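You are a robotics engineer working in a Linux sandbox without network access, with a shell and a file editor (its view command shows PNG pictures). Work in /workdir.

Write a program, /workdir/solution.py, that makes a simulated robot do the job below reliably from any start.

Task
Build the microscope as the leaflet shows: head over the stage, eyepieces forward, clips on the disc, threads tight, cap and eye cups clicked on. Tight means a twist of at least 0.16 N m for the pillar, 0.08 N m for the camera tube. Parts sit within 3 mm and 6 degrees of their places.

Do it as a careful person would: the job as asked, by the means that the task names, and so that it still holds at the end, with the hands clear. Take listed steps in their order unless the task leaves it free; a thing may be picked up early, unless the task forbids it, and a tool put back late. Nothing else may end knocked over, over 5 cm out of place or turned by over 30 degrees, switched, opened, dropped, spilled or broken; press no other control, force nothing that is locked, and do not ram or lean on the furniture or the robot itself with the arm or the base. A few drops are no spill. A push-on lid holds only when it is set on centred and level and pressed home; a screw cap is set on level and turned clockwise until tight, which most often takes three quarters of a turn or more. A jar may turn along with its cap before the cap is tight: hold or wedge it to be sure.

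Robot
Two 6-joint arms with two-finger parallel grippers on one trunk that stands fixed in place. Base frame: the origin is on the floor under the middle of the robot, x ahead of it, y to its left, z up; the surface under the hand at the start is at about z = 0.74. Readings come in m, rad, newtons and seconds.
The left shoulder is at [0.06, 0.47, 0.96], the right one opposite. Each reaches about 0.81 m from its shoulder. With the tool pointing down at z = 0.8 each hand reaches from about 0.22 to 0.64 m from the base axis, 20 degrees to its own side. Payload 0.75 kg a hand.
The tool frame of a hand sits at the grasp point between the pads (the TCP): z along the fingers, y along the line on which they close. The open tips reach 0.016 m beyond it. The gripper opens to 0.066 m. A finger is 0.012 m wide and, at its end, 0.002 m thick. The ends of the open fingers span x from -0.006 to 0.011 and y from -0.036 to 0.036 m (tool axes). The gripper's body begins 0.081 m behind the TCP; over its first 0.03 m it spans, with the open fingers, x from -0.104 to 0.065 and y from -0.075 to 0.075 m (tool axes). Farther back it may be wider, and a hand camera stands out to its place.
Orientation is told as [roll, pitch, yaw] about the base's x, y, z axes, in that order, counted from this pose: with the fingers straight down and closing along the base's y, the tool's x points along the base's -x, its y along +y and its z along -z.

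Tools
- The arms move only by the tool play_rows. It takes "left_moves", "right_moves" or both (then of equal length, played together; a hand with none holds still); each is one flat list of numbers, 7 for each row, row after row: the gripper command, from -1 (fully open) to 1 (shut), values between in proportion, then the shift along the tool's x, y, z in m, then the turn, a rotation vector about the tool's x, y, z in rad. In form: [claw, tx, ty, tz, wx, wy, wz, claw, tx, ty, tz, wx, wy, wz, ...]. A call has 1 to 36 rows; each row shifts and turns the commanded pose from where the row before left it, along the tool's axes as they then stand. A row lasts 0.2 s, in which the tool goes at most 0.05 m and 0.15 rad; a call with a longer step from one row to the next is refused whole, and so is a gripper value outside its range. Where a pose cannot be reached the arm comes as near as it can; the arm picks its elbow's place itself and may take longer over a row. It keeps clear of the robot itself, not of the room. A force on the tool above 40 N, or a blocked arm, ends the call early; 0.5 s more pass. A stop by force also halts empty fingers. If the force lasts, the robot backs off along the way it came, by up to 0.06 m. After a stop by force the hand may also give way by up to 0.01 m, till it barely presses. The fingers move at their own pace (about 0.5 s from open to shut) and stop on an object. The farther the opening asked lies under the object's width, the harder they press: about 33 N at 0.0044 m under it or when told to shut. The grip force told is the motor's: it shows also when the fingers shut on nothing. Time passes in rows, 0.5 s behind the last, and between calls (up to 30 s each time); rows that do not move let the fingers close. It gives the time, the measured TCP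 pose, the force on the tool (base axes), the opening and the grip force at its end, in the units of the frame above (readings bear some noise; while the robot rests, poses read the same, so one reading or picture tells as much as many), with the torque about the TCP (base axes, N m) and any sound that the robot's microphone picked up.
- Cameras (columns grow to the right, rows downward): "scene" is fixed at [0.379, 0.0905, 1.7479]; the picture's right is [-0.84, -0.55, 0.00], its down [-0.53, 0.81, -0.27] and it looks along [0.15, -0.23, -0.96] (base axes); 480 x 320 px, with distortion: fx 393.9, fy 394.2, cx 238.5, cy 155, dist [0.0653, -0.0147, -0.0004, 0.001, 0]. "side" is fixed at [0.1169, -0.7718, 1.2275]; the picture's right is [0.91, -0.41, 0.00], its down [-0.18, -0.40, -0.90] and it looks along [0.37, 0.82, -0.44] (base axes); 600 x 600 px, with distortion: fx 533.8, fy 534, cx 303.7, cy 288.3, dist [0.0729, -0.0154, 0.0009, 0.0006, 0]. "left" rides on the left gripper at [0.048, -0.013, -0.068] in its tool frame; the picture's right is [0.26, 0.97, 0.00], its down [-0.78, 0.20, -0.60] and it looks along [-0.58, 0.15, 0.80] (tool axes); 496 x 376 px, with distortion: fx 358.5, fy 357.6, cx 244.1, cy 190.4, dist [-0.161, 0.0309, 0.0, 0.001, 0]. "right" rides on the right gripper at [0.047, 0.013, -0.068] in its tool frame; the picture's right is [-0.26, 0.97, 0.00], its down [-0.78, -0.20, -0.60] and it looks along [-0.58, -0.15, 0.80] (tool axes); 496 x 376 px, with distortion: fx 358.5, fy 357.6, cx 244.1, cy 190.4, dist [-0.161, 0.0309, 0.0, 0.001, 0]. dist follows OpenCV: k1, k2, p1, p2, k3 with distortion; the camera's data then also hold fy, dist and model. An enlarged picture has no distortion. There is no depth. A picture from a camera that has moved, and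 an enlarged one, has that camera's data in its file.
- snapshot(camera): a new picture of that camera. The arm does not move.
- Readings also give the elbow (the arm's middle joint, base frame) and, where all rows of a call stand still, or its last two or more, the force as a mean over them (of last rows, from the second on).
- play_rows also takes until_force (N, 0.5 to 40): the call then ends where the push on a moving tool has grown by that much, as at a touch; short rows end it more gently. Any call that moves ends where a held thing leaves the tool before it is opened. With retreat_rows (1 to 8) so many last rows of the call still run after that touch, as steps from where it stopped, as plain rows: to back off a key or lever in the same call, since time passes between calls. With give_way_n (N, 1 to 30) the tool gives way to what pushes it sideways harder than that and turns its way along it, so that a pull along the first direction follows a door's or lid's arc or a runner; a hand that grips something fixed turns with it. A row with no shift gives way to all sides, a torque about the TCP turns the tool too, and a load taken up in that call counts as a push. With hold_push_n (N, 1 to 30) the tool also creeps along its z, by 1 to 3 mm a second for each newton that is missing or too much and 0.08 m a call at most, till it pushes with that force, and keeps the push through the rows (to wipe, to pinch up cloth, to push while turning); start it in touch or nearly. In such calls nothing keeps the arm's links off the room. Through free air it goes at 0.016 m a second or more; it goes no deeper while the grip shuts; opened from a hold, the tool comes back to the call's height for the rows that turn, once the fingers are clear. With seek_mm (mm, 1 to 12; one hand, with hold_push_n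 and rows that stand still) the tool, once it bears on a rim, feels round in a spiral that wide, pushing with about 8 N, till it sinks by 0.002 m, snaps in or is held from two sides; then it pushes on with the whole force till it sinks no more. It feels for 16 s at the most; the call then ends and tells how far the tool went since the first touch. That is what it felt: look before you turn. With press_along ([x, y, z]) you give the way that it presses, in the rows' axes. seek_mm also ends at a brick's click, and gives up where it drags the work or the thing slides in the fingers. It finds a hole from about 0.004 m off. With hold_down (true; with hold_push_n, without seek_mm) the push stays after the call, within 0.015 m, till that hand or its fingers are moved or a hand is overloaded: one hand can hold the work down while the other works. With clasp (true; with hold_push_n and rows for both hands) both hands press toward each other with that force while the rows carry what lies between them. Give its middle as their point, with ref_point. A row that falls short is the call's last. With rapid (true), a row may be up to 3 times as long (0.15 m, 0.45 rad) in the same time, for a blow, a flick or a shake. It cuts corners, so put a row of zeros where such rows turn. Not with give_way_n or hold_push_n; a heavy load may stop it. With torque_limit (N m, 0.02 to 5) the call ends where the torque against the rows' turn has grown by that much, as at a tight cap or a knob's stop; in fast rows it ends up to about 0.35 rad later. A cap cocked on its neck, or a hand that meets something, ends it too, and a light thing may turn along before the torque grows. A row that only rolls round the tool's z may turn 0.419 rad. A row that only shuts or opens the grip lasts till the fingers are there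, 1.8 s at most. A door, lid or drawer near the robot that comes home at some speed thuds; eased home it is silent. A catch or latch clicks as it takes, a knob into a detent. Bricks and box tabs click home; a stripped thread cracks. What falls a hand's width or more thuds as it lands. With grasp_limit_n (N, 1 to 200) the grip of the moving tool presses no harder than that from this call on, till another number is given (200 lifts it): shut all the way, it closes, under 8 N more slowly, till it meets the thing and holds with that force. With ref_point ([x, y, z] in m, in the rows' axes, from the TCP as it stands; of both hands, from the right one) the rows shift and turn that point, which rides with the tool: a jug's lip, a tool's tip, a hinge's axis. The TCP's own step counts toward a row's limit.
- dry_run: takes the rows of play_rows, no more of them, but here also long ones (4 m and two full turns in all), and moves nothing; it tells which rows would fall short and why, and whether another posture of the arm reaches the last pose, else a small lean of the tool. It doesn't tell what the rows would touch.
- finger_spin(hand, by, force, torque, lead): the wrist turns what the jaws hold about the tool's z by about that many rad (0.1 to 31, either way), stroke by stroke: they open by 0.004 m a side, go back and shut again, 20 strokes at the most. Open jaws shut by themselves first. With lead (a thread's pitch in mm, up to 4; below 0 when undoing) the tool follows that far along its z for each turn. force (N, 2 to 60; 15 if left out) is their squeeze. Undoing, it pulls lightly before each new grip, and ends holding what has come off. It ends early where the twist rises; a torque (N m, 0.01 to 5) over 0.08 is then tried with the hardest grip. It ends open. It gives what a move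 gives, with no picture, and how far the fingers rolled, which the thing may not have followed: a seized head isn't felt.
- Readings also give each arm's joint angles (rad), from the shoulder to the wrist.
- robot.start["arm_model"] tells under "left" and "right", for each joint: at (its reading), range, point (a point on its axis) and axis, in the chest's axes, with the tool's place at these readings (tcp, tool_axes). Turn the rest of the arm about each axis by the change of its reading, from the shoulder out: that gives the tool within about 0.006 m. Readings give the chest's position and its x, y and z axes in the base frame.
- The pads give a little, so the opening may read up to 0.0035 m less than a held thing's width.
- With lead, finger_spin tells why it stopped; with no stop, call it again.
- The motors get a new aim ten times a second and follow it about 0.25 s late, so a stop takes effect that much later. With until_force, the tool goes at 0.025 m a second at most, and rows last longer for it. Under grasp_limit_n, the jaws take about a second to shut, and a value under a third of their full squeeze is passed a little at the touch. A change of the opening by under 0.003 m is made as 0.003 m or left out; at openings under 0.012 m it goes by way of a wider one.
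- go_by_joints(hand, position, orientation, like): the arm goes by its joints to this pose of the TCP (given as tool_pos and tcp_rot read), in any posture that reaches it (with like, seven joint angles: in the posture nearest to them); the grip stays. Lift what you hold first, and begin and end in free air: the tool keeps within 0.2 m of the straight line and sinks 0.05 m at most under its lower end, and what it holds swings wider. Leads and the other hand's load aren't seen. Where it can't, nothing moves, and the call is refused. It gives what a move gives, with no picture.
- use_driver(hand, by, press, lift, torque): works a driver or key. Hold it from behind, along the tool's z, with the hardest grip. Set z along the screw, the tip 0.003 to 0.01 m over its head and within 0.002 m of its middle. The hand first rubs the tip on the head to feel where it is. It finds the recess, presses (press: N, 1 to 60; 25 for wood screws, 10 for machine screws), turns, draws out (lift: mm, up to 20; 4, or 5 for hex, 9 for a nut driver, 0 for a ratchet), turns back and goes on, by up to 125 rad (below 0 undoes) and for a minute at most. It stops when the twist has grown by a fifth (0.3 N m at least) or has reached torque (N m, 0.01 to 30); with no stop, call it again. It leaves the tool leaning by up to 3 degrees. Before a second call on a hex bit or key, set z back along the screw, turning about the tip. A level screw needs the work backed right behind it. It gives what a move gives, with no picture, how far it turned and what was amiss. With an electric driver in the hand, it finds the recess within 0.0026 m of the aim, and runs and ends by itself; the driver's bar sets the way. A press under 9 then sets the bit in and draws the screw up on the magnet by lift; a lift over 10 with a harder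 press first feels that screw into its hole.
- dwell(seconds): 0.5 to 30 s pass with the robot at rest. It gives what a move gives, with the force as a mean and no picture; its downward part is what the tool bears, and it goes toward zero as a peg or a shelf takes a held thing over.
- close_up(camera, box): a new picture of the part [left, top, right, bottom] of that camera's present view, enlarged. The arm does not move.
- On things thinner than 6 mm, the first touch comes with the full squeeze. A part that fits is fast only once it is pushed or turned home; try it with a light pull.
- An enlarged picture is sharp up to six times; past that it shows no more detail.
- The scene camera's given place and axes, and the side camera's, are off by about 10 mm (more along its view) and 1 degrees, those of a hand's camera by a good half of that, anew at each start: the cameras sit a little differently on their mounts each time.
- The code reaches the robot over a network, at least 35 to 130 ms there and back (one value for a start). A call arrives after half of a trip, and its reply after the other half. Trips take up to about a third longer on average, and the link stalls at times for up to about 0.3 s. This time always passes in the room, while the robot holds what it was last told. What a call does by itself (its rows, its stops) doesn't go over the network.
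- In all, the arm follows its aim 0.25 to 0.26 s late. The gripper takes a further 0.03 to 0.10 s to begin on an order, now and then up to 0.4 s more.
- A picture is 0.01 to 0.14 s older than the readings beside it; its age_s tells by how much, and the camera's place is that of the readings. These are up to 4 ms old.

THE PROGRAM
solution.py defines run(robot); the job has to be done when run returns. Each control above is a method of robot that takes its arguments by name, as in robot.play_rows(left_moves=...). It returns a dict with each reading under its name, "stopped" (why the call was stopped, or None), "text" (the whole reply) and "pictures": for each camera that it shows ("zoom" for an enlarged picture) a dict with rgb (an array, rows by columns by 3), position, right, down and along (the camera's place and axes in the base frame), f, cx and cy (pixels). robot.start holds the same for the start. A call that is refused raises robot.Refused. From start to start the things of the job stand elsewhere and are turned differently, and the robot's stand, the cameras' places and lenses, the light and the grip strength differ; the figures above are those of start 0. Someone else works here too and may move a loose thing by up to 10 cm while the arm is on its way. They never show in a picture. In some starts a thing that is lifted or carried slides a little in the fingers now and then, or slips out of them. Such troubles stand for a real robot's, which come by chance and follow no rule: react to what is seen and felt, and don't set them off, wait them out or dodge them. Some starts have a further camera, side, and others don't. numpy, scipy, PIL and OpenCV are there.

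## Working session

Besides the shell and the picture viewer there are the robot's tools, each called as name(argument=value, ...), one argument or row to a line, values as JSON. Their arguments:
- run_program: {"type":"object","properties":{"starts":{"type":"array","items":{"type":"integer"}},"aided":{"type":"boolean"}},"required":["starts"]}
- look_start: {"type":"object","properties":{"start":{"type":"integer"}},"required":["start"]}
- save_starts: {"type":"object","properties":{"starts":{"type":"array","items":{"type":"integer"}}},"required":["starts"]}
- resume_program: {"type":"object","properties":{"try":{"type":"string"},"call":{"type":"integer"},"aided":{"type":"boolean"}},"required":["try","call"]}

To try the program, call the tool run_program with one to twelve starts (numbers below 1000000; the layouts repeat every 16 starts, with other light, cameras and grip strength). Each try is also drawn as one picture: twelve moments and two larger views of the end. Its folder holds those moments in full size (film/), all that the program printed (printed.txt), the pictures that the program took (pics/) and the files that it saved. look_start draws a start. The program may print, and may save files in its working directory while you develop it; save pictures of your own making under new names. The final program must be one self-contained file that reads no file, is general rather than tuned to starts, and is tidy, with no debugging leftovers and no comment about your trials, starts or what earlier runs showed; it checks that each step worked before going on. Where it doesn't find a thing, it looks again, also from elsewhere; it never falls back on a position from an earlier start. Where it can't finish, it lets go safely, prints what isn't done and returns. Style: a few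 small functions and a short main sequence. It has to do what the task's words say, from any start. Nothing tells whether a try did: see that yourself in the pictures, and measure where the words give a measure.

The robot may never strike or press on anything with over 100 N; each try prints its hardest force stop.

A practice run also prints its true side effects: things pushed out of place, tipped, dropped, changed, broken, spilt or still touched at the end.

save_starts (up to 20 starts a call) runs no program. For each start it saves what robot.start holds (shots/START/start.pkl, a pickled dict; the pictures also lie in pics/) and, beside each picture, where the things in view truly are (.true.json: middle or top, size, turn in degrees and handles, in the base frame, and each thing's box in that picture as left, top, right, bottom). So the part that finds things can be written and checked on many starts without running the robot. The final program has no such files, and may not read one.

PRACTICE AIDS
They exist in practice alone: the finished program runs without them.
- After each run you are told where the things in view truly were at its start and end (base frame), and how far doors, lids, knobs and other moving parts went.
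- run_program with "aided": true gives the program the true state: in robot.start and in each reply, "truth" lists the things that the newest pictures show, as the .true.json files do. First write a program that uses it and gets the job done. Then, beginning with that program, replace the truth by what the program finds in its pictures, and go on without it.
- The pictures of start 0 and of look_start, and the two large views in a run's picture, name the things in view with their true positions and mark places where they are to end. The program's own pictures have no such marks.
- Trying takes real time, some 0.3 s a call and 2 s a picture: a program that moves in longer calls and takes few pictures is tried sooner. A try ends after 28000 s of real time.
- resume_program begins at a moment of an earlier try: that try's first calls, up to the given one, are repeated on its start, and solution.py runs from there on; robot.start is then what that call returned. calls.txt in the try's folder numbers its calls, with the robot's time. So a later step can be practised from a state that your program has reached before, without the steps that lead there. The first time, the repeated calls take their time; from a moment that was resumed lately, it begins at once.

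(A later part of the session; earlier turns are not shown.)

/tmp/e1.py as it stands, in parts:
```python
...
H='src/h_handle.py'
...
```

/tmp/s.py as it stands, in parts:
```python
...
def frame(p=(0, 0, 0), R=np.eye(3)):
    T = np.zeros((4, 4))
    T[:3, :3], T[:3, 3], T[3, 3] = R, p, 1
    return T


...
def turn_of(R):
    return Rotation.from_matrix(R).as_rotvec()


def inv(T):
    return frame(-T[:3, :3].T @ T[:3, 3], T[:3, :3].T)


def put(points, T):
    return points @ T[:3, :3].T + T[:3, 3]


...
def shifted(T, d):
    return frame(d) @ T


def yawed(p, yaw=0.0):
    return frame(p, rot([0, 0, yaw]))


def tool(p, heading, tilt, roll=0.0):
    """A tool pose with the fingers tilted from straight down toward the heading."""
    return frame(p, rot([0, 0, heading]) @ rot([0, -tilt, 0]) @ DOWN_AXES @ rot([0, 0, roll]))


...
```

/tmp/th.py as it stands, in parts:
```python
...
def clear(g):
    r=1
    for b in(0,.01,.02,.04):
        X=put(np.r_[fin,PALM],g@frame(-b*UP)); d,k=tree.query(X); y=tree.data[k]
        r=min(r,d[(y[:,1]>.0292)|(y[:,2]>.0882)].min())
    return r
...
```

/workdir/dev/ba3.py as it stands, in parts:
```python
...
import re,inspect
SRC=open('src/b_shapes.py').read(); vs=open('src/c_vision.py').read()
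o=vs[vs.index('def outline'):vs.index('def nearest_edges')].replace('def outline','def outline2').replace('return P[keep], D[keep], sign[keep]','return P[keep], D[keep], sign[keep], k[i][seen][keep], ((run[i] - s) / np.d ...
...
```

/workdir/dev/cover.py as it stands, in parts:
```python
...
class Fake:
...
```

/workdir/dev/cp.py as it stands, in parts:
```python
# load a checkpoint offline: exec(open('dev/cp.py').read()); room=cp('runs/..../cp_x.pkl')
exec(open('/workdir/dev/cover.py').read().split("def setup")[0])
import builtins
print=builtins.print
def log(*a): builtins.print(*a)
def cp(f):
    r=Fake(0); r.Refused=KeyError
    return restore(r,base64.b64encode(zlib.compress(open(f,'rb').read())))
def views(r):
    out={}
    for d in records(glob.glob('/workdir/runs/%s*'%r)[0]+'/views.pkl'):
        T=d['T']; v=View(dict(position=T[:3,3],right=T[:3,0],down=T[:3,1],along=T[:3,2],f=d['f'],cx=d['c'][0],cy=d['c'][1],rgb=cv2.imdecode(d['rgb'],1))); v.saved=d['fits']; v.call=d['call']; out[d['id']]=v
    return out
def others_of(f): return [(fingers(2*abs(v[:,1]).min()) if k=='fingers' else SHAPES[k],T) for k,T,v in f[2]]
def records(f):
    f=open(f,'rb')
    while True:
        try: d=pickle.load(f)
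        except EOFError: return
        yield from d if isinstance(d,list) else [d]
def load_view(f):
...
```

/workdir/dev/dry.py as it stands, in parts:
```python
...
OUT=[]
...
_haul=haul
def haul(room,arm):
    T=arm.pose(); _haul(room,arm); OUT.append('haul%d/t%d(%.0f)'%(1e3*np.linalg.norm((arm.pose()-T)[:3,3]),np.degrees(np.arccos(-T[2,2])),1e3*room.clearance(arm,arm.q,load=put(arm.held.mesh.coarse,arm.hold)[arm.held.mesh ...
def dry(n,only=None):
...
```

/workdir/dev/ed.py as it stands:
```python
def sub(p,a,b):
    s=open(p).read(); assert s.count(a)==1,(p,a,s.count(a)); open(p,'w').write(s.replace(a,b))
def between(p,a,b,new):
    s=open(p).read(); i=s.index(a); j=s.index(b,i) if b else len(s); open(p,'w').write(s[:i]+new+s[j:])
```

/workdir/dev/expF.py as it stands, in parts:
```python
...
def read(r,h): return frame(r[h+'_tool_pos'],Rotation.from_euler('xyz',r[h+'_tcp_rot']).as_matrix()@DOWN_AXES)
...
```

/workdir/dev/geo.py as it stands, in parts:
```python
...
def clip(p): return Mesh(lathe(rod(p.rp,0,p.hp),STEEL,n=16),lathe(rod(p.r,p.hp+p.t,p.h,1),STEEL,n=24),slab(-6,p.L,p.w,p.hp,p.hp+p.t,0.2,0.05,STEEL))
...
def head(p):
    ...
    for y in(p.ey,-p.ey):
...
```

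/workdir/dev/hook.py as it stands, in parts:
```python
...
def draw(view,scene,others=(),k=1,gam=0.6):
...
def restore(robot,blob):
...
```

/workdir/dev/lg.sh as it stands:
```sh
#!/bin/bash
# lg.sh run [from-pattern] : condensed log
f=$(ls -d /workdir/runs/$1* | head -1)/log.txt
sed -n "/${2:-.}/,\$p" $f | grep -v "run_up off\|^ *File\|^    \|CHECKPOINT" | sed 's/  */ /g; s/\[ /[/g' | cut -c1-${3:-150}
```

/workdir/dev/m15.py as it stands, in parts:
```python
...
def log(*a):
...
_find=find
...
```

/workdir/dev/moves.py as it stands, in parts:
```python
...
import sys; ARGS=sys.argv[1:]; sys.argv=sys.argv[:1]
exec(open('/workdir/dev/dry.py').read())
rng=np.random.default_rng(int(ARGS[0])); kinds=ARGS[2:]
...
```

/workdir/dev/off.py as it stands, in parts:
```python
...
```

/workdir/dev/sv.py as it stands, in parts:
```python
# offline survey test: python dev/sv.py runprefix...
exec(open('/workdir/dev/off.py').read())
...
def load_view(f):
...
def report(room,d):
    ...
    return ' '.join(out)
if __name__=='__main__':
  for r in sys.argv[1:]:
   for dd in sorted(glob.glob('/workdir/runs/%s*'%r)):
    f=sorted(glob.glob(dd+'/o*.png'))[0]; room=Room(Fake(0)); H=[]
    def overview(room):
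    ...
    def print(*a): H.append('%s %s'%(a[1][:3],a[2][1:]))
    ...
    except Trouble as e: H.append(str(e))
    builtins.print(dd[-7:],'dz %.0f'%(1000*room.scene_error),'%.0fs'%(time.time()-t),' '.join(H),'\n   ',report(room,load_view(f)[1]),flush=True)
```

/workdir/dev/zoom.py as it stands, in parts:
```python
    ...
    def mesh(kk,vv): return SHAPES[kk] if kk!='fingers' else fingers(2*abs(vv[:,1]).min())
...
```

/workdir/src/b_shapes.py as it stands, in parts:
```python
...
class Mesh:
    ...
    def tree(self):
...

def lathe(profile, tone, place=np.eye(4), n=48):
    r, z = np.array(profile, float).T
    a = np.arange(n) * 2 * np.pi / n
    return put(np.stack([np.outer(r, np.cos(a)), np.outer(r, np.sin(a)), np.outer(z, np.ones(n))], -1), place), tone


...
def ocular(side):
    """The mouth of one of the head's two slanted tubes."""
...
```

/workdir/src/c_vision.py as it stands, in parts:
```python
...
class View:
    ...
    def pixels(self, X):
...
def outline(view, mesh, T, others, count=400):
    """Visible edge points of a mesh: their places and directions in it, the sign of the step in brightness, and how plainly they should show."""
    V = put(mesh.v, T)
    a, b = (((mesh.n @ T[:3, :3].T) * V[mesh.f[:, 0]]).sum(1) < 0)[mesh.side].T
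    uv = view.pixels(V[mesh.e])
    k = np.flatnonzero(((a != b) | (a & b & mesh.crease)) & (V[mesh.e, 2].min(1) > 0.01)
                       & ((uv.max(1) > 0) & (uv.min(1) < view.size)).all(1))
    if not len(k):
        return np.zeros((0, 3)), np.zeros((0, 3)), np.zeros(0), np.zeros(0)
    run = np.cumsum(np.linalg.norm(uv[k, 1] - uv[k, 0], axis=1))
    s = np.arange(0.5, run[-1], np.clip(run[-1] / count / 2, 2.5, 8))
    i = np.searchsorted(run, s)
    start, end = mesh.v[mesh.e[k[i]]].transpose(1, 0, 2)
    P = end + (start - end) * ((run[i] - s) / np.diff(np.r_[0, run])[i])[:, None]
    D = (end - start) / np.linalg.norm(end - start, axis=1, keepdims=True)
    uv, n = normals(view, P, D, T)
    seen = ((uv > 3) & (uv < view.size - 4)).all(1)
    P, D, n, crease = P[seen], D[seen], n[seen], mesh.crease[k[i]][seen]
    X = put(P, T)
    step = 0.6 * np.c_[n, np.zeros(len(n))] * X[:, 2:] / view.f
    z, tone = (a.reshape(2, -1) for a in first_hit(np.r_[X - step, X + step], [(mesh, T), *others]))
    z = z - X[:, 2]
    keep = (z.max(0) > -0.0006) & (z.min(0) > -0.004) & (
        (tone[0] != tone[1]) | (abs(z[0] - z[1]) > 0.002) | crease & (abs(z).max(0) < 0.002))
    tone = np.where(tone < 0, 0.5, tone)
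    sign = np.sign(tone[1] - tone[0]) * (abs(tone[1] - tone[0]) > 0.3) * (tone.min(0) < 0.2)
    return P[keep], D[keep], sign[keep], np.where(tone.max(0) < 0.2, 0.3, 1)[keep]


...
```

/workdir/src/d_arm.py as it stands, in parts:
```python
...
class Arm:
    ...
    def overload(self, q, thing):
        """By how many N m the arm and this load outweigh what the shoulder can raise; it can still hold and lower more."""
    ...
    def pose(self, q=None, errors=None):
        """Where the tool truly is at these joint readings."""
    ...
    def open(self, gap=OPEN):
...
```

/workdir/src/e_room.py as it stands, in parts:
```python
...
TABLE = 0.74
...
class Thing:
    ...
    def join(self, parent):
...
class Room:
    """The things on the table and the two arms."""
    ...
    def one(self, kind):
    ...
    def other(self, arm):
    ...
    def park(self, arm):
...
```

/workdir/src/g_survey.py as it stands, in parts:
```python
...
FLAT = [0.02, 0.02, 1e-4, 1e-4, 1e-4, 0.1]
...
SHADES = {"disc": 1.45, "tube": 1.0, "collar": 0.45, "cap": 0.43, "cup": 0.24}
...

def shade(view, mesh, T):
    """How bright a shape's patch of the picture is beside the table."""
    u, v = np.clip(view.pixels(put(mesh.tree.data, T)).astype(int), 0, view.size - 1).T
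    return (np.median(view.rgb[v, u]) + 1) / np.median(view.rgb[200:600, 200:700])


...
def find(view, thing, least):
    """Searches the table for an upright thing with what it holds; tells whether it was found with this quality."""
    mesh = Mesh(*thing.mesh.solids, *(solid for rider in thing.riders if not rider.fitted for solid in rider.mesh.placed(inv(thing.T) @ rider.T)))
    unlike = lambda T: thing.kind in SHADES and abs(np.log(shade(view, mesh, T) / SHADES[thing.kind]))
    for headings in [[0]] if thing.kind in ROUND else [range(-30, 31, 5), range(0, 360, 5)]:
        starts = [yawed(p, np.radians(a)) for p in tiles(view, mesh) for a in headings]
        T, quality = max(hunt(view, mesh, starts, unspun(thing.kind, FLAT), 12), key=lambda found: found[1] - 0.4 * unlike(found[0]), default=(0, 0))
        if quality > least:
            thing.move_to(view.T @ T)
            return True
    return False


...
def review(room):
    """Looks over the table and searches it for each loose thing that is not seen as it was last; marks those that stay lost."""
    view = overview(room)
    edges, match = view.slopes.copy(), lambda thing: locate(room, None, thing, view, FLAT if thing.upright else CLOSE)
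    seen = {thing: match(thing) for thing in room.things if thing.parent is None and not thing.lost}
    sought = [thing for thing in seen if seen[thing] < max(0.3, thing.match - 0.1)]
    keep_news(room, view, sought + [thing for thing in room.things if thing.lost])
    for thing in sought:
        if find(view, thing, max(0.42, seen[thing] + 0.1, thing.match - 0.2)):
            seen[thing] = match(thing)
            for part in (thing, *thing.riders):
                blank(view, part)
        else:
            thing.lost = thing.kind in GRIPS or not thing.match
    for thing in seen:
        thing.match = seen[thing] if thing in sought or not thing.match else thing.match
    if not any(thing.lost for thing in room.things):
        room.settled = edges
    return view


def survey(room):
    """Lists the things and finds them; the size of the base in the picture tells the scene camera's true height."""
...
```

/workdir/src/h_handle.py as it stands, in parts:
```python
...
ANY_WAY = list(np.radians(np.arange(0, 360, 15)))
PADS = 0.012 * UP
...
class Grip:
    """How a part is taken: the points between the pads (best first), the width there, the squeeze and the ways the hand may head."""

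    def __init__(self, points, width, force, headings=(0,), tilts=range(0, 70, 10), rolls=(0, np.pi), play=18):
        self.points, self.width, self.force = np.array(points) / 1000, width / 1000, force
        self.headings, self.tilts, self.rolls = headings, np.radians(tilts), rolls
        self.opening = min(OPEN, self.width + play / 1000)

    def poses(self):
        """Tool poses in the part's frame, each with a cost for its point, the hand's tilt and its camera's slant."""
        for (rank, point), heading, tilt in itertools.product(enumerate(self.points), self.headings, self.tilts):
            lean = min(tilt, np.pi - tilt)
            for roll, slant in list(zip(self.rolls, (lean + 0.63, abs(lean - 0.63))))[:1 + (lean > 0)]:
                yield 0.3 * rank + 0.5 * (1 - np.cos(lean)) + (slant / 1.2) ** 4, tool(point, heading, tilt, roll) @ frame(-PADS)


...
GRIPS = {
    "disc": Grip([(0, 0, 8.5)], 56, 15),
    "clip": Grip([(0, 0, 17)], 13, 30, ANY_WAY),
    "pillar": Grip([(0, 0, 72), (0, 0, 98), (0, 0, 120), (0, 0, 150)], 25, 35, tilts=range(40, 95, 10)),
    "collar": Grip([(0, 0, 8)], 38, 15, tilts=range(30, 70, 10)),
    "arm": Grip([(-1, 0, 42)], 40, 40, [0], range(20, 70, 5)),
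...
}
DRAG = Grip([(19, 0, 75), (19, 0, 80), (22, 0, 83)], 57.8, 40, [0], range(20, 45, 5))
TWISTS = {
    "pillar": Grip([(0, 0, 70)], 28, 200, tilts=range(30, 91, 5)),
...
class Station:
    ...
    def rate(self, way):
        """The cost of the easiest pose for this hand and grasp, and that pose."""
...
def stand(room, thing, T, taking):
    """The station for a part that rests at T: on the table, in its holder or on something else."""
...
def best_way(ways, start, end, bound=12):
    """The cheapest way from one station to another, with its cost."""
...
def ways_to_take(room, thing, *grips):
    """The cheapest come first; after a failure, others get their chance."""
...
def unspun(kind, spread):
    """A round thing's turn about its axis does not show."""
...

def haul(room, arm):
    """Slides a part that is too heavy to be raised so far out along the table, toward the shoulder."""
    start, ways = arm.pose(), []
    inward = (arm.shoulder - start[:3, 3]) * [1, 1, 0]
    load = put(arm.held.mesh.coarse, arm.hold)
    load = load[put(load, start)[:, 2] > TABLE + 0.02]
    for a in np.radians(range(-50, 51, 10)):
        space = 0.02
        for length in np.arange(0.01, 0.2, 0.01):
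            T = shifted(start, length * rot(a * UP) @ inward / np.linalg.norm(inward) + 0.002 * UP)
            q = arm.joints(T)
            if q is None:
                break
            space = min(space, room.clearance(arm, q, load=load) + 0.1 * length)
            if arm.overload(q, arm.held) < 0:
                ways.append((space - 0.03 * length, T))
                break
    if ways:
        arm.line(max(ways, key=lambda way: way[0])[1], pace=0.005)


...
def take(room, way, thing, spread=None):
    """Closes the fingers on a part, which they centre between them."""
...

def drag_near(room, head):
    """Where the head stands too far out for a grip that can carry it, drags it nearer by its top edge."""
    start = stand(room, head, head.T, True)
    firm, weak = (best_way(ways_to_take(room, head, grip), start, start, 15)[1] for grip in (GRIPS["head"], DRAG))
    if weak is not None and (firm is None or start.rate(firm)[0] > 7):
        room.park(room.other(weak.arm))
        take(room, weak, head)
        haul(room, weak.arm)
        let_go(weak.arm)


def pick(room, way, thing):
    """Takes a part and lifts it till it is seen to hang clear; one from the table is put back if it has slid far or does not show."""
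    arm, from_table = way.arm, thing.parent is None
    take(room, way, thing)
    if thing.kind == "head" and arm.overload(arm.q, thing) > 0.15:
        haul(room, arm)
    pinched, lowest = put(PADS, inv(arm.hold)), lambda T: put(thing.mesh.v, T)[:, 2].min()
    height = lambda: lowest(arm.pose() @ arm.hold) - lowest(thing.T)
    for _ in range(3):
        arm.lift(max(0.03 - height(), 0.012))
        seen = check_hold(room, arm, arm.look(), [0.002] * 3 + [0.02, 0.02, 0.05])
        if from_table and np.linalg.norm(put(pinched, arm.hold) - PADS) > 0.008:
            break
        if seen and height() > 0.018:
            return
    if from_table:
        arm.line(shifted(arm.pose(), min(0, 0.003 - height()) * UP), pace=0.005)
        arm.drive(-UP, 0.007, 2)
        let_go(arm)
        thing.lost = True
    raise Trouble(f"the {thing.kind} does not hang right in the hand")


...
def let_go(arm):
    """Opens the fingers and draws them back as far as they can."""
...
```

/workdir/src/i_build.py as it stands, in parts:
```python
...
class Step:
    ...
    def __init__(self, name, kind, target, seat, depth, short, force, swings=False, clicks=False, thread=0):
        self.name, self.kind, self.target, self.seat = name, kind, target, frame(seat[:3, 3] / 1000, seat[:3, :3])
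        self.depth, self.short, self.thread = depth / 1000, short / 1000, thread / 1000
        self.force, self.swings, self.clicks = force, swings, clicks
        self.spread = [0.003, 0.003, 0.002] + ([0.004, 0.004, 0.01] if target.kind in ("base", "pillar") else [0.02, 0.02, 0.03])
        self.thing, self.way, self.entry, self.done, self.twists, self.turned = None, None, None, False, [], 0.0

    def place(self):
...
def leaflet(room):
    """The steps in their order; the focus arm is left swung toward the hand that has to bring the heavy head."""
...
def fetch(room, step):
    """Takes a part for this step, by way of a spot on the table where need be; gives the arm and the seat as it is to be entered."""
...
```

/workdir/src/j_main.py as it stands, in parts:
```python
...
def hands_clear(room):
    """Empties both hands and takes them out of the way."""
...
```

```bash
cd /workdir; python - <<'P'
exec(open('dev/ed.py').read())
sub('dev/sv.py',"f=sorted(glob.glob(dd+'/o*.png'))[0]; room","f=sorted(glob.glob(dd+'/o*.png')+glob.glob(dd+'/o*.jpg'))[0]; room")
sub('dev/sv.py',"""' '.join(H),'\\n   ',report""","""' '.join(H),' '.join('%s%d'%(t.kind[:3],100*t.match) for t in room.things if t.kind in('cap','cup','collar')),'|',report""")
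P
(timeout 560 python dev/sv.py 053 052 > /tmp/a.txt 2>&1 &); timeout 560 python dev/sv.py 051 > /tmp/b.txt 2>&1; sleep 10; cat /tmp/a.txt /tmp/b.txt | cut -c1-260
```

```text
Traceback (most recent call last):
  File "/workdir/dev/sv.py", line 24, in <module>
    builtins.print(dd[-7:],'dz %.0f'%(1000*room.scene_error),'%.0fs'%(time.time()-t),' '.join(H),' '.join('%s%d'%(t.kind[:3],100*t.match) for t in room.things if t.kind in('cap','cup','collar')),'|',report(room,load_view(f)[1]),flush=True)
                                                                                                                                                                                                       ~~~~~~^^^^^^^^^^^^^^^^^^^^^^
  File "/workdir/dev/sv.py", line 8, in report
    tr=[true_pose(t) for t in d['truth']]; B=next(T for k,T in tr if k=='base'); A=B@inv(room.one('base').T); out=[]
        ~~~~~~~~~^^^
  File "<string>", line 1948, in true_pose
KeyError: 'screw pot'

cup q0.80 [ 238.3 -135.2  754.3] [0.15 0.97 0.21] tilt 78 45 c639 TRUE [ 258. -114.  758.] tilt 77 12s
cup q0.80 [ 238.2 -135.3  754.2] [0.14 0.97 0.21] tilt 78 45 c651 TRUE [ 258. -114.  758.] tilt 77 11s
cup q0.80 [ 238.4 -135.9  754.4] [0.15 0.97 0.2 ] tilt 78 45 c663 TRUE [ 258. -114.  758.] tilt 77 13s
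camera q0.58 [ 551.  -183.3  763.1] [ 0.01  0.   -1.  ] tilt 180 45 c782 TRUE [ 571. -163.  765.] tilt 180 10s
Traceback (most recent call last):
  File "/workdir/dev/sv.py", line 24, in <module>
    builtins.print(dd[-7:],'dz %.0f'%(1000*room.scene_error),'%.0fs'%(time.time()-t),' '.join(H),' '.join('%s%d'%(t.kind[:3],100*t.match) for t in room.things if t.kind in('cap','cup','collar')),'|',report(room,load_view(f)[1]),flush=True)
                                                                                                                                                                                                       ~~~~~~^^^^^^^^^^^^^^^^^^^^^^
  File "/workdir/dev/sv.py", line 8, in report
    tr=[true_pose(t) for t in d['truth']]; B=next(T for k,T in tr if k=='base'); A=B@inv(room.one('base').T); out=[]
        ~~~~~~~~~^^^
  File "<string>", line 1948, in true_pose
KeyError: 'pot lid'
```

```bash
cd /workdir; sed -i "s/for t in d\['truth'\]\]; B=/for t in d['truth'] if t['name'] in NAME]; B=/" dev/sv.py; pkill -f dev/mo.py; (timeout 560 python dev/sv.py 053 052 > /tmp/a2.txt 2>&1 &); timeout 560 python dev/sv.py 051 > /tmp/b.txt 2>&1; sleep 10; cat /tmp/a2.txt /tmp/b.txt | cut -c1-260
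```

```text
start48 dz -30 36s  cap96 cup79 cup76 col72 | bas 0.0/0 eye 1.5 eye 1.7 cli 2.8/-0 cli 2.4/-0 hea 1.0/-0 arm 1.1/-0 pil 0.2 cam 0.8 dis 0.2 cap 0.7 cup 0.9 cup 0.7 col 0.1 tub 1.0
start49 dz -4 36s  cap95 cup81 cup75 col68 | bas 0.0/0 eye 1.2 eye 1.7 cli 2.8/-0 cli 2.4/-0 hea 0.5/0 arm 0.8/-0 pil 0.7 cam 1.0 dis 0.6 cap 0.3 cup 0.8 cup 1.0 col 0.9 tub 0.5
start50 dz 25 39s  cap89 cup76 cup78 col77 | bas 0.0/-0 eye 0.7 eye 1.2 cli 0.9/0 cli 1.2/0 hea 1.2/-1 arm 0.5/-0 pil 1.8 cam 2.4 dis 0.9 cap 1.6 cup 1.6 cup 1.4 col 1.4 tub 2.8
start51 dz 2 38s  cap89 cup79 cup76 col79 | bas 0.0/-0 eye 0.7 eye 0.8 cli 1.6/-0 cli 1.4/-0 hea 1.3/0 arm 0.8/0 pil 1.6 cam 0.4 dis 0.8 cap 1.0 cup 1.6 cup 1.1 col 0.6 tub 0.2
start52 dz 25 40s  cap89 cup76 cup75 col74 | bas 0.0/0 eye 0.8 eye 0.4 cli 1.8/-1 cli 1.6/-1 hea 1.6/0 arm 1.3/-1 pil 2.6 cam 1.3 dis 2.1 cap 2.5 cup 2.7 cup 3.8 col 1.4 tub 3.2
start53 dz 3 38s  cap95 cup78 cup73 col79 | bas 0.0/0 eye 1.3 eye 1.6 cli 1.8/-0 cli 3.0/-0 hea 1.3/-0 arm 0.9/1 pil 1.4 cam 0.8 dis 1.3 cap 1.6 cup 1.9 cup 1.7 col 1.7 tub 0.6
start54 dz -7 39s  cap89 cup78 cup80 col80 | bas 0.0/-0 eye 0.3 eye 0.9 cli 1.1/-0 cli 1.0/-0 hea 3.4/-0 arm 3.2/-1 pil 1.7 cam 4.0 dis 1.0 cap 0.6 cup 1.5 cup 2.4 col 1.3 tub 1.7
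start55 dz -4 43s not found: foot cap94 cup76 cup70 col63 | bas 0.0/-0 eye 1.7 eye 1.7 cli 2.7/0 cli 2.7/0 hea 1.9/0 arm 0.7/0 pil 1691.3 cam 2.0 dis 0.4 cap 2.0 cup 1.0 cup 2.6 col 1.6 tub 0.6
start44 dz 6 39s  cap92 cup76 cup72 col78 | bas 0.0/0 eye 2.6 eye 2.6 cli 3.7/0 cli 3.8/0 hea 1.1/0 arm 1.1/1 pil 1.1 cam 0.7 dis 2.3 cap 2.3 cup 2.1 cup 3.0 col 2.5 tub 2.4
start45 dz 12 36s  cap90 cup77 cup75 col72 | bas 0.0/0 eye 0.6 eye 0.8 cli 1.7/-0 cli 1.6/-0 hea 1.3/-0 arm 1.4/0 pil 1.3 cam 1.1 dis 0.8 cap 0.9 cup 1.5 cup 1.2 col 0.9 tub 2.0
start46 dz -2 37s  cap87 cup79 cup79 col79 | bas 0.0/0 eye 0.7 eye 0.7 cli 1.6/0 cli 1.4/0 hea 0.5/-1 arm 1.0/0 pil 1.6 cam 1.3 dis 1.5 cap 1.6 cup 0.7 cup 1.3 col 1.5 tub 0.6
start32 dz 1 37s  cap91 cup81 cup77 col77 | bas 0.0/0 eye 2.0 eye 2.2 cli 3.2/-0 cli 2.9/-0 hea 0.6/-1 arm 1.4/-0 pil 1.3 cam 1.0 dis 0.2 cap 0.8 cup 1.9 cup 1.5 col 0.5 tub 1.9
start33 dz 10 35s  cap92 cup78 cup77 col70 | bas 0.0/-0 eye 0.8 eye 1.3 cli 2.4/-0 cli 2.0/-0 hea 1.7/0 arm 0.3/0 pil 1.5 cam 1.3 dis 1.4 cap 0.4 cup 0.6 cup 0.8 col 0.8 tub 0.2
start34 dz 2 37s  cap91 cup75 cup78 col80 | bas 0.0/0 eye 2.2 eye 2.9 cli 3.1/0 cli 3.2/0 hea 1.5/1 arm 1.8/0 pil 2.7 cam 1.4 dis 1.5 cap 3.4 cup 3.2 cup 2.8 col 1.6 tub 4.5
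start35 dz 1 36s  cap90 cup83 cup81 col75 | bas 0.0/-0 eye 1.0 eye 1.0 cli 1.6/-0 cli 1.5/-0 hea 0.6/0 arm 0.5/0 pil 0.5 cam 0.5 dis 1.4 cap 0.7 cup 0.9 cup 0.5 col 0.8 tub 0.3
start36 dz 2 40s  cap91 cup77 cup75 col83 | bas 0.0/0 eye 174.9 eye 191.7 cli 202.0/-6 cli 188.6/-6 hea 1.4/-0 arm 0.3/-1 pil 1.0 cam 0.7 dis 2.4 cap 1.7 cup 2.1 cup 1.9 col 1.5 tub 1.3
start37 dz -10 37s  cap94 cup77 cup71 col66 | bas 0.0/0 eye 2.0 eye 1.2 cli 2.4/-0 cli 3.4/-0 hea 1.1/-0 arm 0.2/0 pil 0.8 cam 0.4 dis 1.6 cap 0.6 cup 1.1 cup 0.5 col 0.9 tub 0.4
start38 dz 0 39s  cap91 cup79 cup80 col79 | bas 0.0/-0 eye 0.7 eye 0.1 cli 0.6/0 cli 0.9/0 hea 1.7/-0 arm 2.4/-1 pil 0.7 cam 2.6 dis 2.0 cap 1.2 cup 0.9 cup 1.0 col 0.8 tub 1.8
start39 dz 26 39s  cap94 cup77 cup70 col62 | bas 0.0/-0 eye 2.0 eye 2.0 cli 3.0/0 cli 3.1/0 hea 0.6/1 arm 1.1/0 pil 0.9 cam 0.7 dis 1.2 cap 2.1 cup 2.1 cup 2.0 col 1.8 tub 1.2
start40 dz 12 38s  cap88 cup76 cup77 col66 | bas 0.0/0 eye 208.9 eye 206.3 cli 201.5/2 cli 205.2/2 hea 0.4/0 arm 1.2/-0 pil 2.0 cam 0.5 dis 1.8 cap 2.1 cup 2.8 cup 1.9 col 2.3 tub 2.6
start41 dz 22 35s  cap93 cup78 cup74 col50 | bas 0.0/0 eye 0.6 eye 0.9 cli 1.6/-1 cli 1.7/-1 hea 1.0/-0 arm 0.9/-1 pil 1.9 cam 0.9 dis 1.6 cap 1.3 cup 1.0 cup 1.7 col 6.5 tub 2.0
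start42 dz -9 36s  cap91 cup80 cup76 col83 | bas 0.0/-0 eye 1.8 eye 2.5 cli 3.2/1 cli 2.7/1 hea 1.5/-0 arm 3.0/1 pil 4.6 cam 1.5 dis 1.6 cap 2.7 cup 3.0 cup 3.8 col 2.7 tub 7.1
start43 dz 24 38s  cap95 cup79 cup74 col76 | bas 0.0/-0 eye 1.1 eye 0.8 cli 1.1/-0 cli 2.1/-0 hea 0.6/0 arm 1.0/-0 pil 0.4 cam 1.4 dis 0.8 cap 0.9 cup 1.5 cup 0.6 col 0.4 tub 1.5
```

```bash
cd /workdir; sed -i 's/np.where(tone.max(0) < 0.2, 0.3, 1)\[keep\]/np.where(tone.max(0) <= BLACK, 0.3, 1)[keep]/' src/c_vision.py; cat > /tmp/sv2.py <<'P'
exec(open('/workdir/dev/sv.py').read().split("if __name__")[0])
_hunt=hunt
def hunt(view,mesh,starts,spread,count,others=()):
    r=_hunt(view,mesh,starts,spread,count,others); LAST[:]=[(view,mesh,r)]; return r
LAST=[]; _find=find
def find(view,thing,least):
    ok=_find(view,thing,least); v,mesh,r=LAST[0]
    sc=sorted([(q-.4*(thing.kind in SHADES and abs(np.log(shade(v,mesh,T)/SHADES[thing.kind]))),q,(v.T@T)[:2,3]) for T,q in r],key=lambda a:-a[0])
    o=next((s for s in sc if np.linalg.norm(s[2]-sc[0][2])>.02),(0,0))
    H.append('%s%s %d/%d'%(thing.kind[:3],'' if ok else '!',100*sc[0][0],100*o[0])); return ok
for r in sys.argv[1:]:
   for dd in sorted(glob.glob('/workdir/runs/%s*'%r)):
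    f=sorted(glob.glob(dd+'/o*.png')+glob.glob(dd+'/o*.jpg'))[0]; room=Room(Fake(0)); H=[]
    def overview(room):
        v,d=load_view(f); v.T[2,3]+=room.scene_error-d.get('err',0); return v
    try: survey(room)
    except Trouble as e: H.append(str(e))
    bad=[x for x in re.findall(r'\w+ [\d.]+',report(room,load_view(f)[1])) if float(x[4:])>6]
    builtins.print(dd[-2:],' '.join(H[1:]),'BAD'*bool(bad),*bad,flush=True)
P
(timeout 560 python /tmp/sv2.py 053_start55 053_start49 051_start41 051_start39 > /tmp/a2.txt 2>&1 &); timeout 560 python /tmp/sv2.py 051_start36 051_start40 053_start48 051_start42 > /tmp/b.txt 2>&1; sleep 10; cat /tmp/a2.txt /tmp/b.txt | cut -c1-260
```

```text
55 bas 79/0 res 62/26 hea 63/23 arm 64/38 foo 44/31 cra 66/43 dis 92/48 cap 93/69 cup 69/69 cup 69/24 col 60/24 tub 57/46 
49 bas 87/0 res 71/27 hea 70/29 arm 71/43 foo 64/37 cra 77/48 dis 94/41 cap 92/81 cup 78/73 cup 73/26 col 67/29 tub 78/53 
41 bas 88/0 res 73/27 hea 66/26 arm 73/25 foo 62/29 cra 79/49 dis 96/43 cap 91/83 cup 78/69 cup 69/35 col 49/32 tub 80/51 BAD col 6.5
39 bas 86/0 res 63/22 hea 66/23 arm 67/22 foo 60/31 cra 71/45 dis 87/46 cap 93/71 cup 71/70 cup 70/20 col 60/22 tub 61/53 
36 bas 85/0 res 72/68 hea 67/28 arm 72/44 foo 64/40 cra 78/45 dis 80/48 cap 91/59 cup 75/70 cup 70/24 col 81/32 tub 75/48 
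40 bas 87/0 res 87/87 hea 67/21 arm 70/42 foo 63/36 cra 75/44 dis 83/36 cap 86/79 cup 76/72 cup 72/22 col 62/39 tub 73/51 BAD eye 218.8 eye 206.0 cli 203.5 cli 215.2
48 bas 86/0 res 71/41 hea 68/26 arm 71/43 foo 69/31 cra 78/45 dis 92/43 cap 95/81 cup 75/72 cup 72/30 col 69/22 tub 65/48 
42 bas 78/34 res 70/39 hea 63/31 arm 71/39 foo 72/39 cra 73/41 dis 81/43 cap 89/51 cup 78/74 cup 74/12 col 76/27 tub 53/48 BAD tub 7.1
```

```bash
cd /workdir; cat > /tmp/sv3.py <<'P'
exec(open('/workdir/dev/sv.py').read().split("if __name__")[0])
ims=[]
for r in sys.argv[1:]:
   for dd in sorted(glob.glob('/workdir/runs/%s*'%r)):
    f=sorted(glob.glob(dd+'/o*.png')+glob.glob(dd+'/o*.jpg'))[0]; room=Room(Fake(0))
    def overview(room):
        v,d=load_view(f); v.T[2,3]+=room.scene_error-d.get('err',0); return v
    try: survey(room)
    except Trouble as e: builtins.print(e)
    v=overview(room); im=draw(v,[(t.mesh,inv(v.T)@t.T) for t in room.things if t.T[0,3]>0]); ims.append(np.pad(im,((0,660-len(im)),(0,0),(0,0))))
cv2.imwrite('pics/m.png',np.hstack(ims))
P
python /tmp/sv3.py 053_start55 051_start40
```

```text
(no output)
```

View /workdir/pics/m.png

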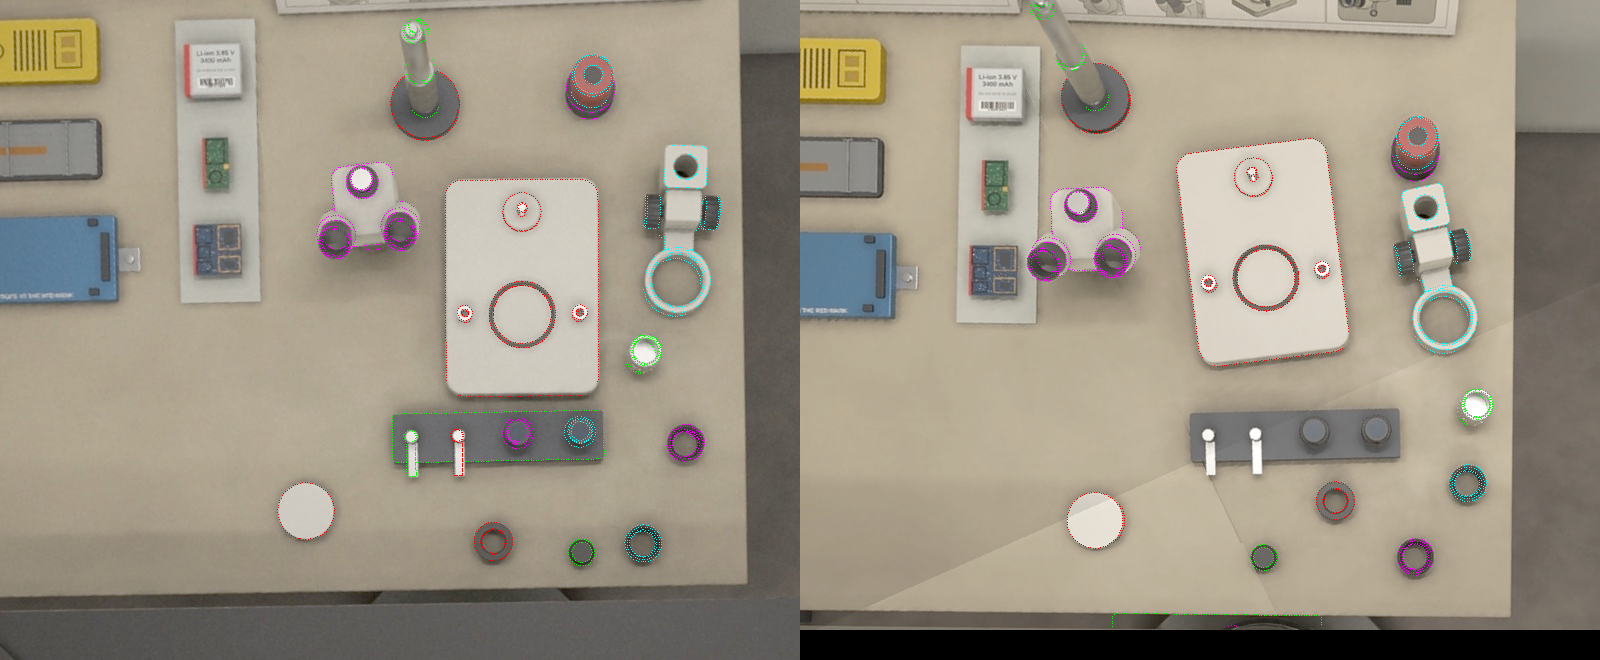

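```bash
cd /workdir; python - <<'P'
exec(open('dev/ed.py').read())
sub('src/g_survey.py','''def shade(view, mesh, T):
    """How bright a shape's patch of the picture is beside the table."""
    u, v = np.clip(view.pixels(put(mesh.tree.data, T)).astype(int), 0, view.size - 1).T
    return (np.median(view.rgb[v, u]) + 1) / np.median(view.rgb[200:600, 200:700])
''','''def doubt(view, kind, mesh, T):
    """What speaks against a fit: its share outside the picture, and a brightness beside the table's that is not this kind's."""
    uv = view.pixels(put(mesh.tree.data, T)).astype(int)
    inside = np.clip(uv, 0, view.size - 1)
    shade = (np.median(view.rgb[inside[:, 1], inside[:, 0]]) + 1) / np.median(view.rgb[200:600, 200:700])
    return 0.4 * ((uv != inside).any(1).mean() + abs(np.log(shade / SHADES.get(kind, shade))))
''')
sub('src/g_survey.py','''    unlike = lambda T: thing.kind in SHADES and abs(np.log(shade(view, mesh, T) / SHADES[thing.kind]))
''','')
sub('src/g_survey.py','''        T, quality = max(hunt(view, mesh, starts, unspun(thing.kind, FLAT), 12), key=lambda found: found[1] - 0.4 * unlike(found[0]), default=(0, 0))
        if quality > least:
''','''        fits = hunt(view, mesh, starts, unspun(thing.kind, FLAT), 12)
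        T, quality = max(fits, key=lambda found: found[1] - doubt(view, thing.kind, mesh, found[0]), default=(0, 0))
        if quality > least:
''')
sub('src/g_survey.py','''        if find(view, thing, max(0.42, seen[thing] + 0.1, thing.match - 0.2)):''','''        if find(view, thing, max(0.33 if thing.kind == "foot" else 0.42, seen[thing] + 0.1, thing.match - 0.2)):''')
sub('src/h_handle.py','''rolls=(0, np.pi), play=18):
        self.points, self.width, self.force = np.array(points) / 1000, width / 1000, force
        self.headings, self.tilts, self.rolls = headings, np.radians(tilts), rolls
''','''rolls=(0, np.pi), play=18, place=np.eye(4)):
        self.points, self.width, self.force = np.array(points) / 1000, width / 1000, force
        self.headings, self.tilts, self.rolls, self.place = headings, np.radians(tilts), rolls, in_metres(place)
''')
sub('src/h_handle.py','''(slant / 1.2) ** 4, tool(point, heading, tilt, roll) @ frame(-PADS)''','''(slant / 1.2) ** 4, self.place @ tool(point, heading, tilt, roll) @ frame(-PADS)''')
sub('src/h_handle.py','''DRAG = Grip([(19, 0, 75), (19, 0, 80), (22, 0, 83)], 57.8, 40, [0], range(20, 45, 5))
''','''DRAGS = [Grip([(0, 0, -8)], 30, 40, ANY_WAY, range(0, 50, 10), play=14, place=ocular(side)) for side in (1, -1)]
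''')
sub('src/b_shapes.py','''def lathe(''','''def in_metres(place):
    return frame(place[:3, 3] / 1000, place[:3, :3])


def lathe(''')
sub('src/i_build.py','frame(seat[:3, 3] / 1000, seat[:3, :3])','in_metres(seat)')
between('src/h_handle.py','def drag_near','def pick(','''def drag_near(room, head):
    """Where the head stands too far out for a grip that can carry it, drags it nearer by one of its slanted tubes."""
    start = stand(room, head, head.T, True)
    firm, weak = (best_way(ways_to_take(room, head, *grips), start, start, 15)[1] for grips in ([GRIPS["head"]], DRAGS))
    if weak is not None and (firm is None or start.rate(firm)[0] > 7):
        room.park(room.other(weak.arm))
        take(room, weak, head)
        haul(room, weak.arm, 0.04)
        let_go(weak.arm)
        head.T = yawed((*head.T[:2, 3], TABLE), turn_of(head.T[:3, :3])[2])


''')
sub('src/h_handle.py','def haul(room, arm):','def haul(room, arm, least=0.0):')
sub('src/h_handle.py','            if arm.overload(q, arm.held) < 0:\n                ways','            if arm.overload(q, arm.held) < 0 and length > least:\n                ways')
sub('dev/dry.py','''def haul(room,arm):
    T=arm.pose(); _haul(room,arm);''','''def haul(room,arm,*a):
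    T=arm.pose(); _haul(room,arm,*a); OUT.append('DRAG'*len(a));''')
P
cat > /tmp/t3.py <<'P'
import sys; sys.argv=sys.argv[:1]
exec(open('/workdir/dev/dry.py').read())
def cp(f):
    r=Fake(0); r.Refused=KeyError
    return restore(r,base64.b64encode(zlib.compress(open(f,'rb').read())))
for dx,dy in((0,0),(.02,0),(.04,.02),(0,-.02),(.06,.03)):
    room=cp('runs/053_start50/cp_pillar_cap.pkl'); t=room.one('head'); t.T=shifted(t.T,[dx,dy,0]); t0=time.time()
    step=next(s for s in leaflet(room) if s.kind=='head'); step.thing=t
    for k in range(2):
        try: hands_clear(room); t.tries+=1; fetch(room,step); OUT.append('OK'); break
        except Trouble as e: OUT.append('!!'+str(e)[:28])
    builtins.print(dx,dy,' '.join(OUT),'%.0fs'%(time.time()-t0),flush=True); OUT.clear()
P
(timeout 500 python dev/moves.py 1 30 head > /tmp/a.txt 2>&1 &); python /tmp/t3.py; timeout 400 python dev/moves.py 5 24 head > /tmp/b.txt 2>&1; sleep 15; cat /tmp/a.txt /tmp/b.txt | grep "DRAG\|!!\|Error" | cut -c1-210; cat /tmp/a.txt /tmp/b.txt | wc -l
```

```text
0 0 DRAG haul50/t67(15) !!no hand can bring the head t DRAG haul50/t35(16) L25(2.5)[ov 1.3 1.1]@17,72 raise1.20  haul60/t24(14) OK 11s
0.02 0 DRAG haul50/t67(15) L25>[ov 2.0 -3.9]@17,72 raise1.93  haul100/t24(14) L25(2.5)[ov -3.9 1.1]@17,72 OK 8s
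0.04 0.02 DRAG haul50/t67(13) !!no hand can bring the head t DRAG haul50/t49(21) L25(2.5)[ov 1.4 1.1]@17,72 raise1.33  haul70/t24(13) OK 10s
0 -0.02 DRAG haul50/t64(17) L25>[ov 2.1 -3.9]@17,72 raise1.96  haul100/t24(15) L25(2.5)[ov -3.9 1.1]@17,72 OK 9s
0.06 0.03 raise0.88 DRAG haul60/t69(15) !!no hand can bring the head t DRAG haul50/t59(23) L25(2.5)[ov 1.5 1.1]@17,72 raise1.42  haul80/t24(14) OK 9s
2 head [614. 211.]->[666. 199.] y13 DRAG haul50/t69(17) L25(2.4)[ov 1.5 1.1]@17,72 raise1.39  haul70/t25(13) OK 6s
9 head [592. 111.]->[622. 161.] y-5 DRAG haul50/t39(0) L15>[ov 1.6 -0.8]@12,70 raise1.46  haul70/t14(0) R25(2.4)[ov -0.0 1.1]@17,72 OK 9s
3 head [548. 109.]->[626.  96.] y6 DRAG haul50/t67(14) L20>[ov 2.1 -2.3]@12,70 raise2.01  haul170/t20(25) R20(0.8)[ov 1.5 0.0]@12,70 raise1.44  haul90/t19(10) OK 10s
11 head [575. 115.]->[619. 164.] y7 DRAG haul50/t39(0) L15>[ov 1.4 -0.5]@12,70 raise1.28  haul60/t14(0) R25(2.0)[ov -0.1 0.9]@17,72 OK 9s
4 head [534. 111.]->[580.  98.] y-3 DRAG haul50/t40(16) L20>[ov 1.0 0.9]@12,70 raise0.93  haul80/t19(25) raise0.91 R20(1.0)[ov -1.7 0.2]@12,70 OK 10s
11 head [575. 115.]->[622. 129.] y-7 DRAG haul50/t59(17) L15>[ov 1.6 -0.5]@12,70 raise1.53  haul100/t14(25) R25(2.0)[ov -0.1 0.9]@17,72 OK 8s
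3 head [548. 109.]->[594. 115.] y-4 DRAG haul50/t40(21) L15^>[ov 1.3 -2.6]@17,72 raise1.18  haul70/t15(16) R20(0.8)[ov 1.5 0.0]@12,70 raise1.46  haul90/t20(10) OK 10s
6 head [575. 115.]->[623. 156.] y-9 DRAG haul50/t39(18) L20>[ov 1.5 1.0]@12,70 raise1.38  haul90/t20(25) raise1.07 R25(2.2)[ov -1.9 1.0]@17,72 OK 8s
9 head [592. 111.]->[632. 128.] y-8 DRAG haul50/t60(19) L15>[ov 1.8 -0.8]@12,70 raise1.73  haul110/t14(25) R25(2.4)[ov -0.1 1.1]@17,72 OK 8s
0 head [586. 100.]->[644. 168.] y-14 DRAG haul50/t59(0) L20>[ov 1.3 -0.0]@12,70 raise1.16  haul60/t20(0) R20(2.0)[ov -0.8 0.8]@12,70 OK 8s
2 head [614. 211.]->[666. 199.] y13 DRAG haul50/t69(17) L25(2.4)[ov 1.5 1.1]@17,72 raise1.39  haul70/t25(13) OK 6s
2 head [614. 211.]->[700. 238.] y16 DRAG haul50/t67(17) !!no hand can bring the head t DRAG haul50/t49(16) L25(2.4)[ov 1.2 1.1]@17,72 raise1.07  haul60/t25(13) OK 9s
3 head [548. 109.]->[571.  68.] y-0 DRAG haul50/t49(25) L20^>[ov 1.8 -2.4]@17,72 raise1.66  haul90/t19(16) R20(0.8)[ov 1.5 0.0]@12,70 raise1.46  haul90/t19(10) OK 11s
2 head [614. 211.]->[678. 228.] y12 DRAG haul50/t59(23) L25(2.4)[ov 1.9 1.1]@17,72 raise1.81  haul90/t24(14) OK 6s
8 head [553. 113.]->[606.  98.] y3 DRAG haul50/t69(20) L20>[ov 1.9 -0.4]@12,70 raise1.84  haul90/t19(16) R25(2.3)[ov -0.8 1.1]@17,72 OK 8s
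2 head [614. 211.]->[674. 239.] y6 DRAG haul50/t59(25) L25(2.4)[ov 1.7 1.1]@17,72 raise1.57  haul80/t25(18) OK 5s
6 head [575. 115.]->[645. 156.] y4 DRAG haul50/t59(18) L20>[ov 2.0 1.0]@12,70 raise1.91  haul130/t19(25) raise1.07 R25(2.2)[ov -1.9 1.0]@17,72 OK 8s
7 head [555.  65.]->[605.  90.] y7 DRAG haul50/t67(23) L25>[ov 2.0 -0.5]@17,72 raise1.91  haul90/t24(12) R15(0.7)@12,70 OK 11s
54
```

```bash
cd /workdir; sed -i 's/haul(room, weak.arm, 0.04)/haul(room, weak.arm, 0.07)/' src/h_handle.py; python /tmp/t3.py; grep -h "PRINT" runs/053_start5[1-4]/log.txt | grep -v "FINAL\|is built" | cut -c1-120; bash dev/lg.sh 053_start54 "STEP head" 150 | sed -n 14,62p
```

```text
0 0 DRAG haul80/t67(11) L25(2.5)[ov 0.9 1.1]@17,72 raise0.77  haul50/t24(14) OK 4s
0.02 0 DRAG haul80/t67(12) L25(2.5)[ov 1.3 1.1]@17,72 raise1.20  haul70/t24(10) OK 4s
0.04 0.02 DRAG haul80/t67(17) L25(2.5)[ov 1.7 1.1]@17,72 raise1.61  haul80/t24(12) OK 5s
0 -0.02 DRAG haul80/t64(16) L25(2.5)[ov 1.1 1.1]@17,72 raise0.99  haul60/t24(14) OK 4s
0.06 0.03 raise0.89 DRAG haul80/t69(12) !!no hand can bring the head t DRAG haul80/t49(9) L25(2.5)[ov 0.5 1.1]@17,72 raise0.47  haul40/t24(11) OK 8s
[1427 2044s] PRINT right eye cup: the cup does not hang right in the hand
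[834 1147s] PRINT head: the head does not go in
[778 1080s] locate head v103 q0.67 [-0.4 -0.2 0.3 -0. -0. 0. ] at [282.6 57.3 738.5]
[785 1086s] feed 6 miss [0.2 -0.4 -0.3] [-0. -0.1 -0. ] F [-1.3 -4.7 0.8]
[793 1092s] feed 8 miss [0.2 -0.5 -0.1] [-0.2 -0. 0.1] F [-1.6 -5. 0.9]
[797 1099s] hold head v104 q0.44 [-0.3 -0.1 -0.5 0.1 -0.1 0.2] gap 57.6 
[801 1109s] feed 2 miss [3.2 0.8 -6.5] [0.2 -0.2 0.2] F [-0.9 0.5 -4. ]
[802 1109s] hold head v105 q0.44 [0.1 0. 0. 0. -0.1 0. ] gap 57.6 
[802 1109s] locate arm v105 q0.00 [0. 0. 0. 0. -0. -0.] at [608.5 -74.6 865.3]
[805 1113s] feed 3 miss [2.5 1.3 0.9] [0.4 -0.5 0.1] F [-3.8 -1.9 -5.9]
[806 1115s] feed 0 miss [5.7 -1.2 -7.2] [0.7 -0.5 0.1] F [1.3 1.6 -4. ]
[807 1115s] hold head v106 q0.43 [0.1 0. -0. 0. -0.1 -0. ] gap 57.6 
[807 1115s] locate arm v106 q0.00 [0. 0. 0. 0. -0. -0.] at [608.5 -74.6 865.3]
[816 1124s] feed 9 miss [0.8 1.3 2.3] [0.8 -0.3 0.2] F [-2.1 -1.2 -4.3]
[817 1126s] feed 0 miss [7.3 -3. -0.5] [0.5 -1.1 -0.2] F [3.5 4.1 4.4]
[818 1126s] hold head v107 q0.42 [0.1 -0.4 0.2 -0.3 0. 0. ] gap 57.8 
[818 1126s] locate arm v107 q0.00 [0. 0. 0. 0. -0. -0.] at [608.5 -74.6 865.3]
[821 1130s] feed 3 miss [2.2 2.8 0. ] [0.8 -1. -0.2] F [3.8 3.1 -3.9]
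[822 1133s] feed 0 miss [6.4 0.9 -1.7] [1.2 -1.1 -0.2] F [1.7 2. -5.5]
[823 1133s] hold head v108 q0.44 [-0.3 -0.3 0.1 -0.2 0.2 -0.1] gap 57.6 
[823 1133s] locate arm v108 q0.00 [0. 0. 0. 0. -0. -0.] at [608.5 -74.6 865.3]
[829 1139s] feed 6 miss [1.6 3.1 -0.4] [1. -1. 0.1] F [0.4 0.8 -4.5]
[830 1142s] feed 0 miss [6.5 -1.8 -1. ] [0.8 -1.1 0.1] F [2.8 3.8 -0.4]
[831 1142s] hold head v109 q0.45 [-0. -0.1 0. -0.1 0. 0. ] gap 57.6 
[831 1142s] locate arm v109 q0.00 [0. 0. 0. 0. -0. -0.] at [608.5 -74.6 865.3]
[833 1145s] feed 2 miss [2.3 2.8 -0.1] [0.7 -1.1 0.2] F [2.6 2.4 -5.8]
[834 1147s] PRINT head: the head does not go in
[838 1158s] hold head v110 q0.42 [-0.1 0.3 0.1 0.2 0.1 -0. ] gap 57.6 
[844 1165s] feed 5 miss [-1. -0. -2.] [-0.8 0.3 0.2] F [0.1 0.9 -3.3]
[850 1170s] drive 6 of 8.0 2 N got 2.5 [-1.7 0.8 -2.5 -0.3 -0.2 1. ] F [-0.4 1.2 6.1] 
[860 1179s] plan head direct R25 h0 [57 32 104 -35 48 109] [43 51 49 -3 53 0] cost 2.1 cpu 0.5
[862 1186s] locate arm v111 q0.74 [0.7 -0.4 0.4 -0.1 -0. 0.6] at [609.3 -75. 865.6]
[865 1193s] locate head v112 q0.72 [-0.2 -1.7 -1.2 -0.1 -0.1 -0. ] at [329. -240.1 738.8]
[867 1195s] locate head v113 q0.69 [0.2 0.5 0.1 0. -0.1 -0. ] at [329.2 -239.6 738.9]
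[874 1200s] feed 6 miss [0.9 0.1 -0. ] [-0.4 -0.2 0.1] F [-1.3 0.9 1.9]
[882 1207s] feed 8 miss [-0.4 -0.1 0.4] [-0.6 0.1 0.1] F [0.7 1. 1. ]
[885 1211s] hold head v114 q0.41 [0.4 -0.6 0.1 -0.2 0.2 0.1] gap 57.6 
[890 1222s] feed 3 miss [1.8 -1.2 -6. ] [0.1 -0.2 -0.1] F [0.5 1.3 -3. ]
[891 1222s] hold head v115 q0.46 [-0. 0.1 -0.1 0.1 0. 0.1] gap 57.6 
[891 1222s] locate arm v115 q0.00 [0. 0. 0. -0. -0. 0.] at [609.3 -75. 865.6]
[895 1227s] feed 4 miss [0.4 -0.5 0. ] [0.1 -0.2 -0.3] F [-0.1 -0.7 -4.5]
[915 1243s] drive 20 of 46.9 10 N got 45.8 [1.2 0.5 -44.9 0.4 -0.1 -0.7] F [-7.7 -5.6 4.2] 
[918 1246s] locate arm v116 q0.77 [-1.1 0.4 -0.2 0.1 0.1 -0.1] at [608.1 -74.6 865.4]
[918 1246s] locate head v116 q0.69 [0.2 0.4 -0.6 -0. -0. -0.2] at [512.9 -102.2 835.9]
[918 1246s] OFFSET head [0.3 0.3 0.4 -0. 0. 23.4]
[920 1252s] locate base v117 q0.87 [-0.7 -0.6 -0.9 0. 0. -0.1] at [536.2 -71.9 739.9]
[920 1252s] locate head v117 q0.69 [1.6 -0.7 0.4 -0.2 -0.1 -0.1] at [513.8 -103.5 835.4]
[920 1252s] turn head right [31. -25.] 75.0 
[924 1264s] locate head v118 q0.65 [-0.3 -0.1 -1.2 0.1 0.1 0.4] at [513.5 -103.5 834.3]
[926 1266s] locate head v119 q0.48 [-0.5 0.1 0. -0. -0. 0.2] at [513. -103.4 834.3]
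[935 1273s] feed 8 miss [0.3 0.5 0.5] [-0.6 -0.3 0.6] F [-2.3 -2.1 1.3]
```

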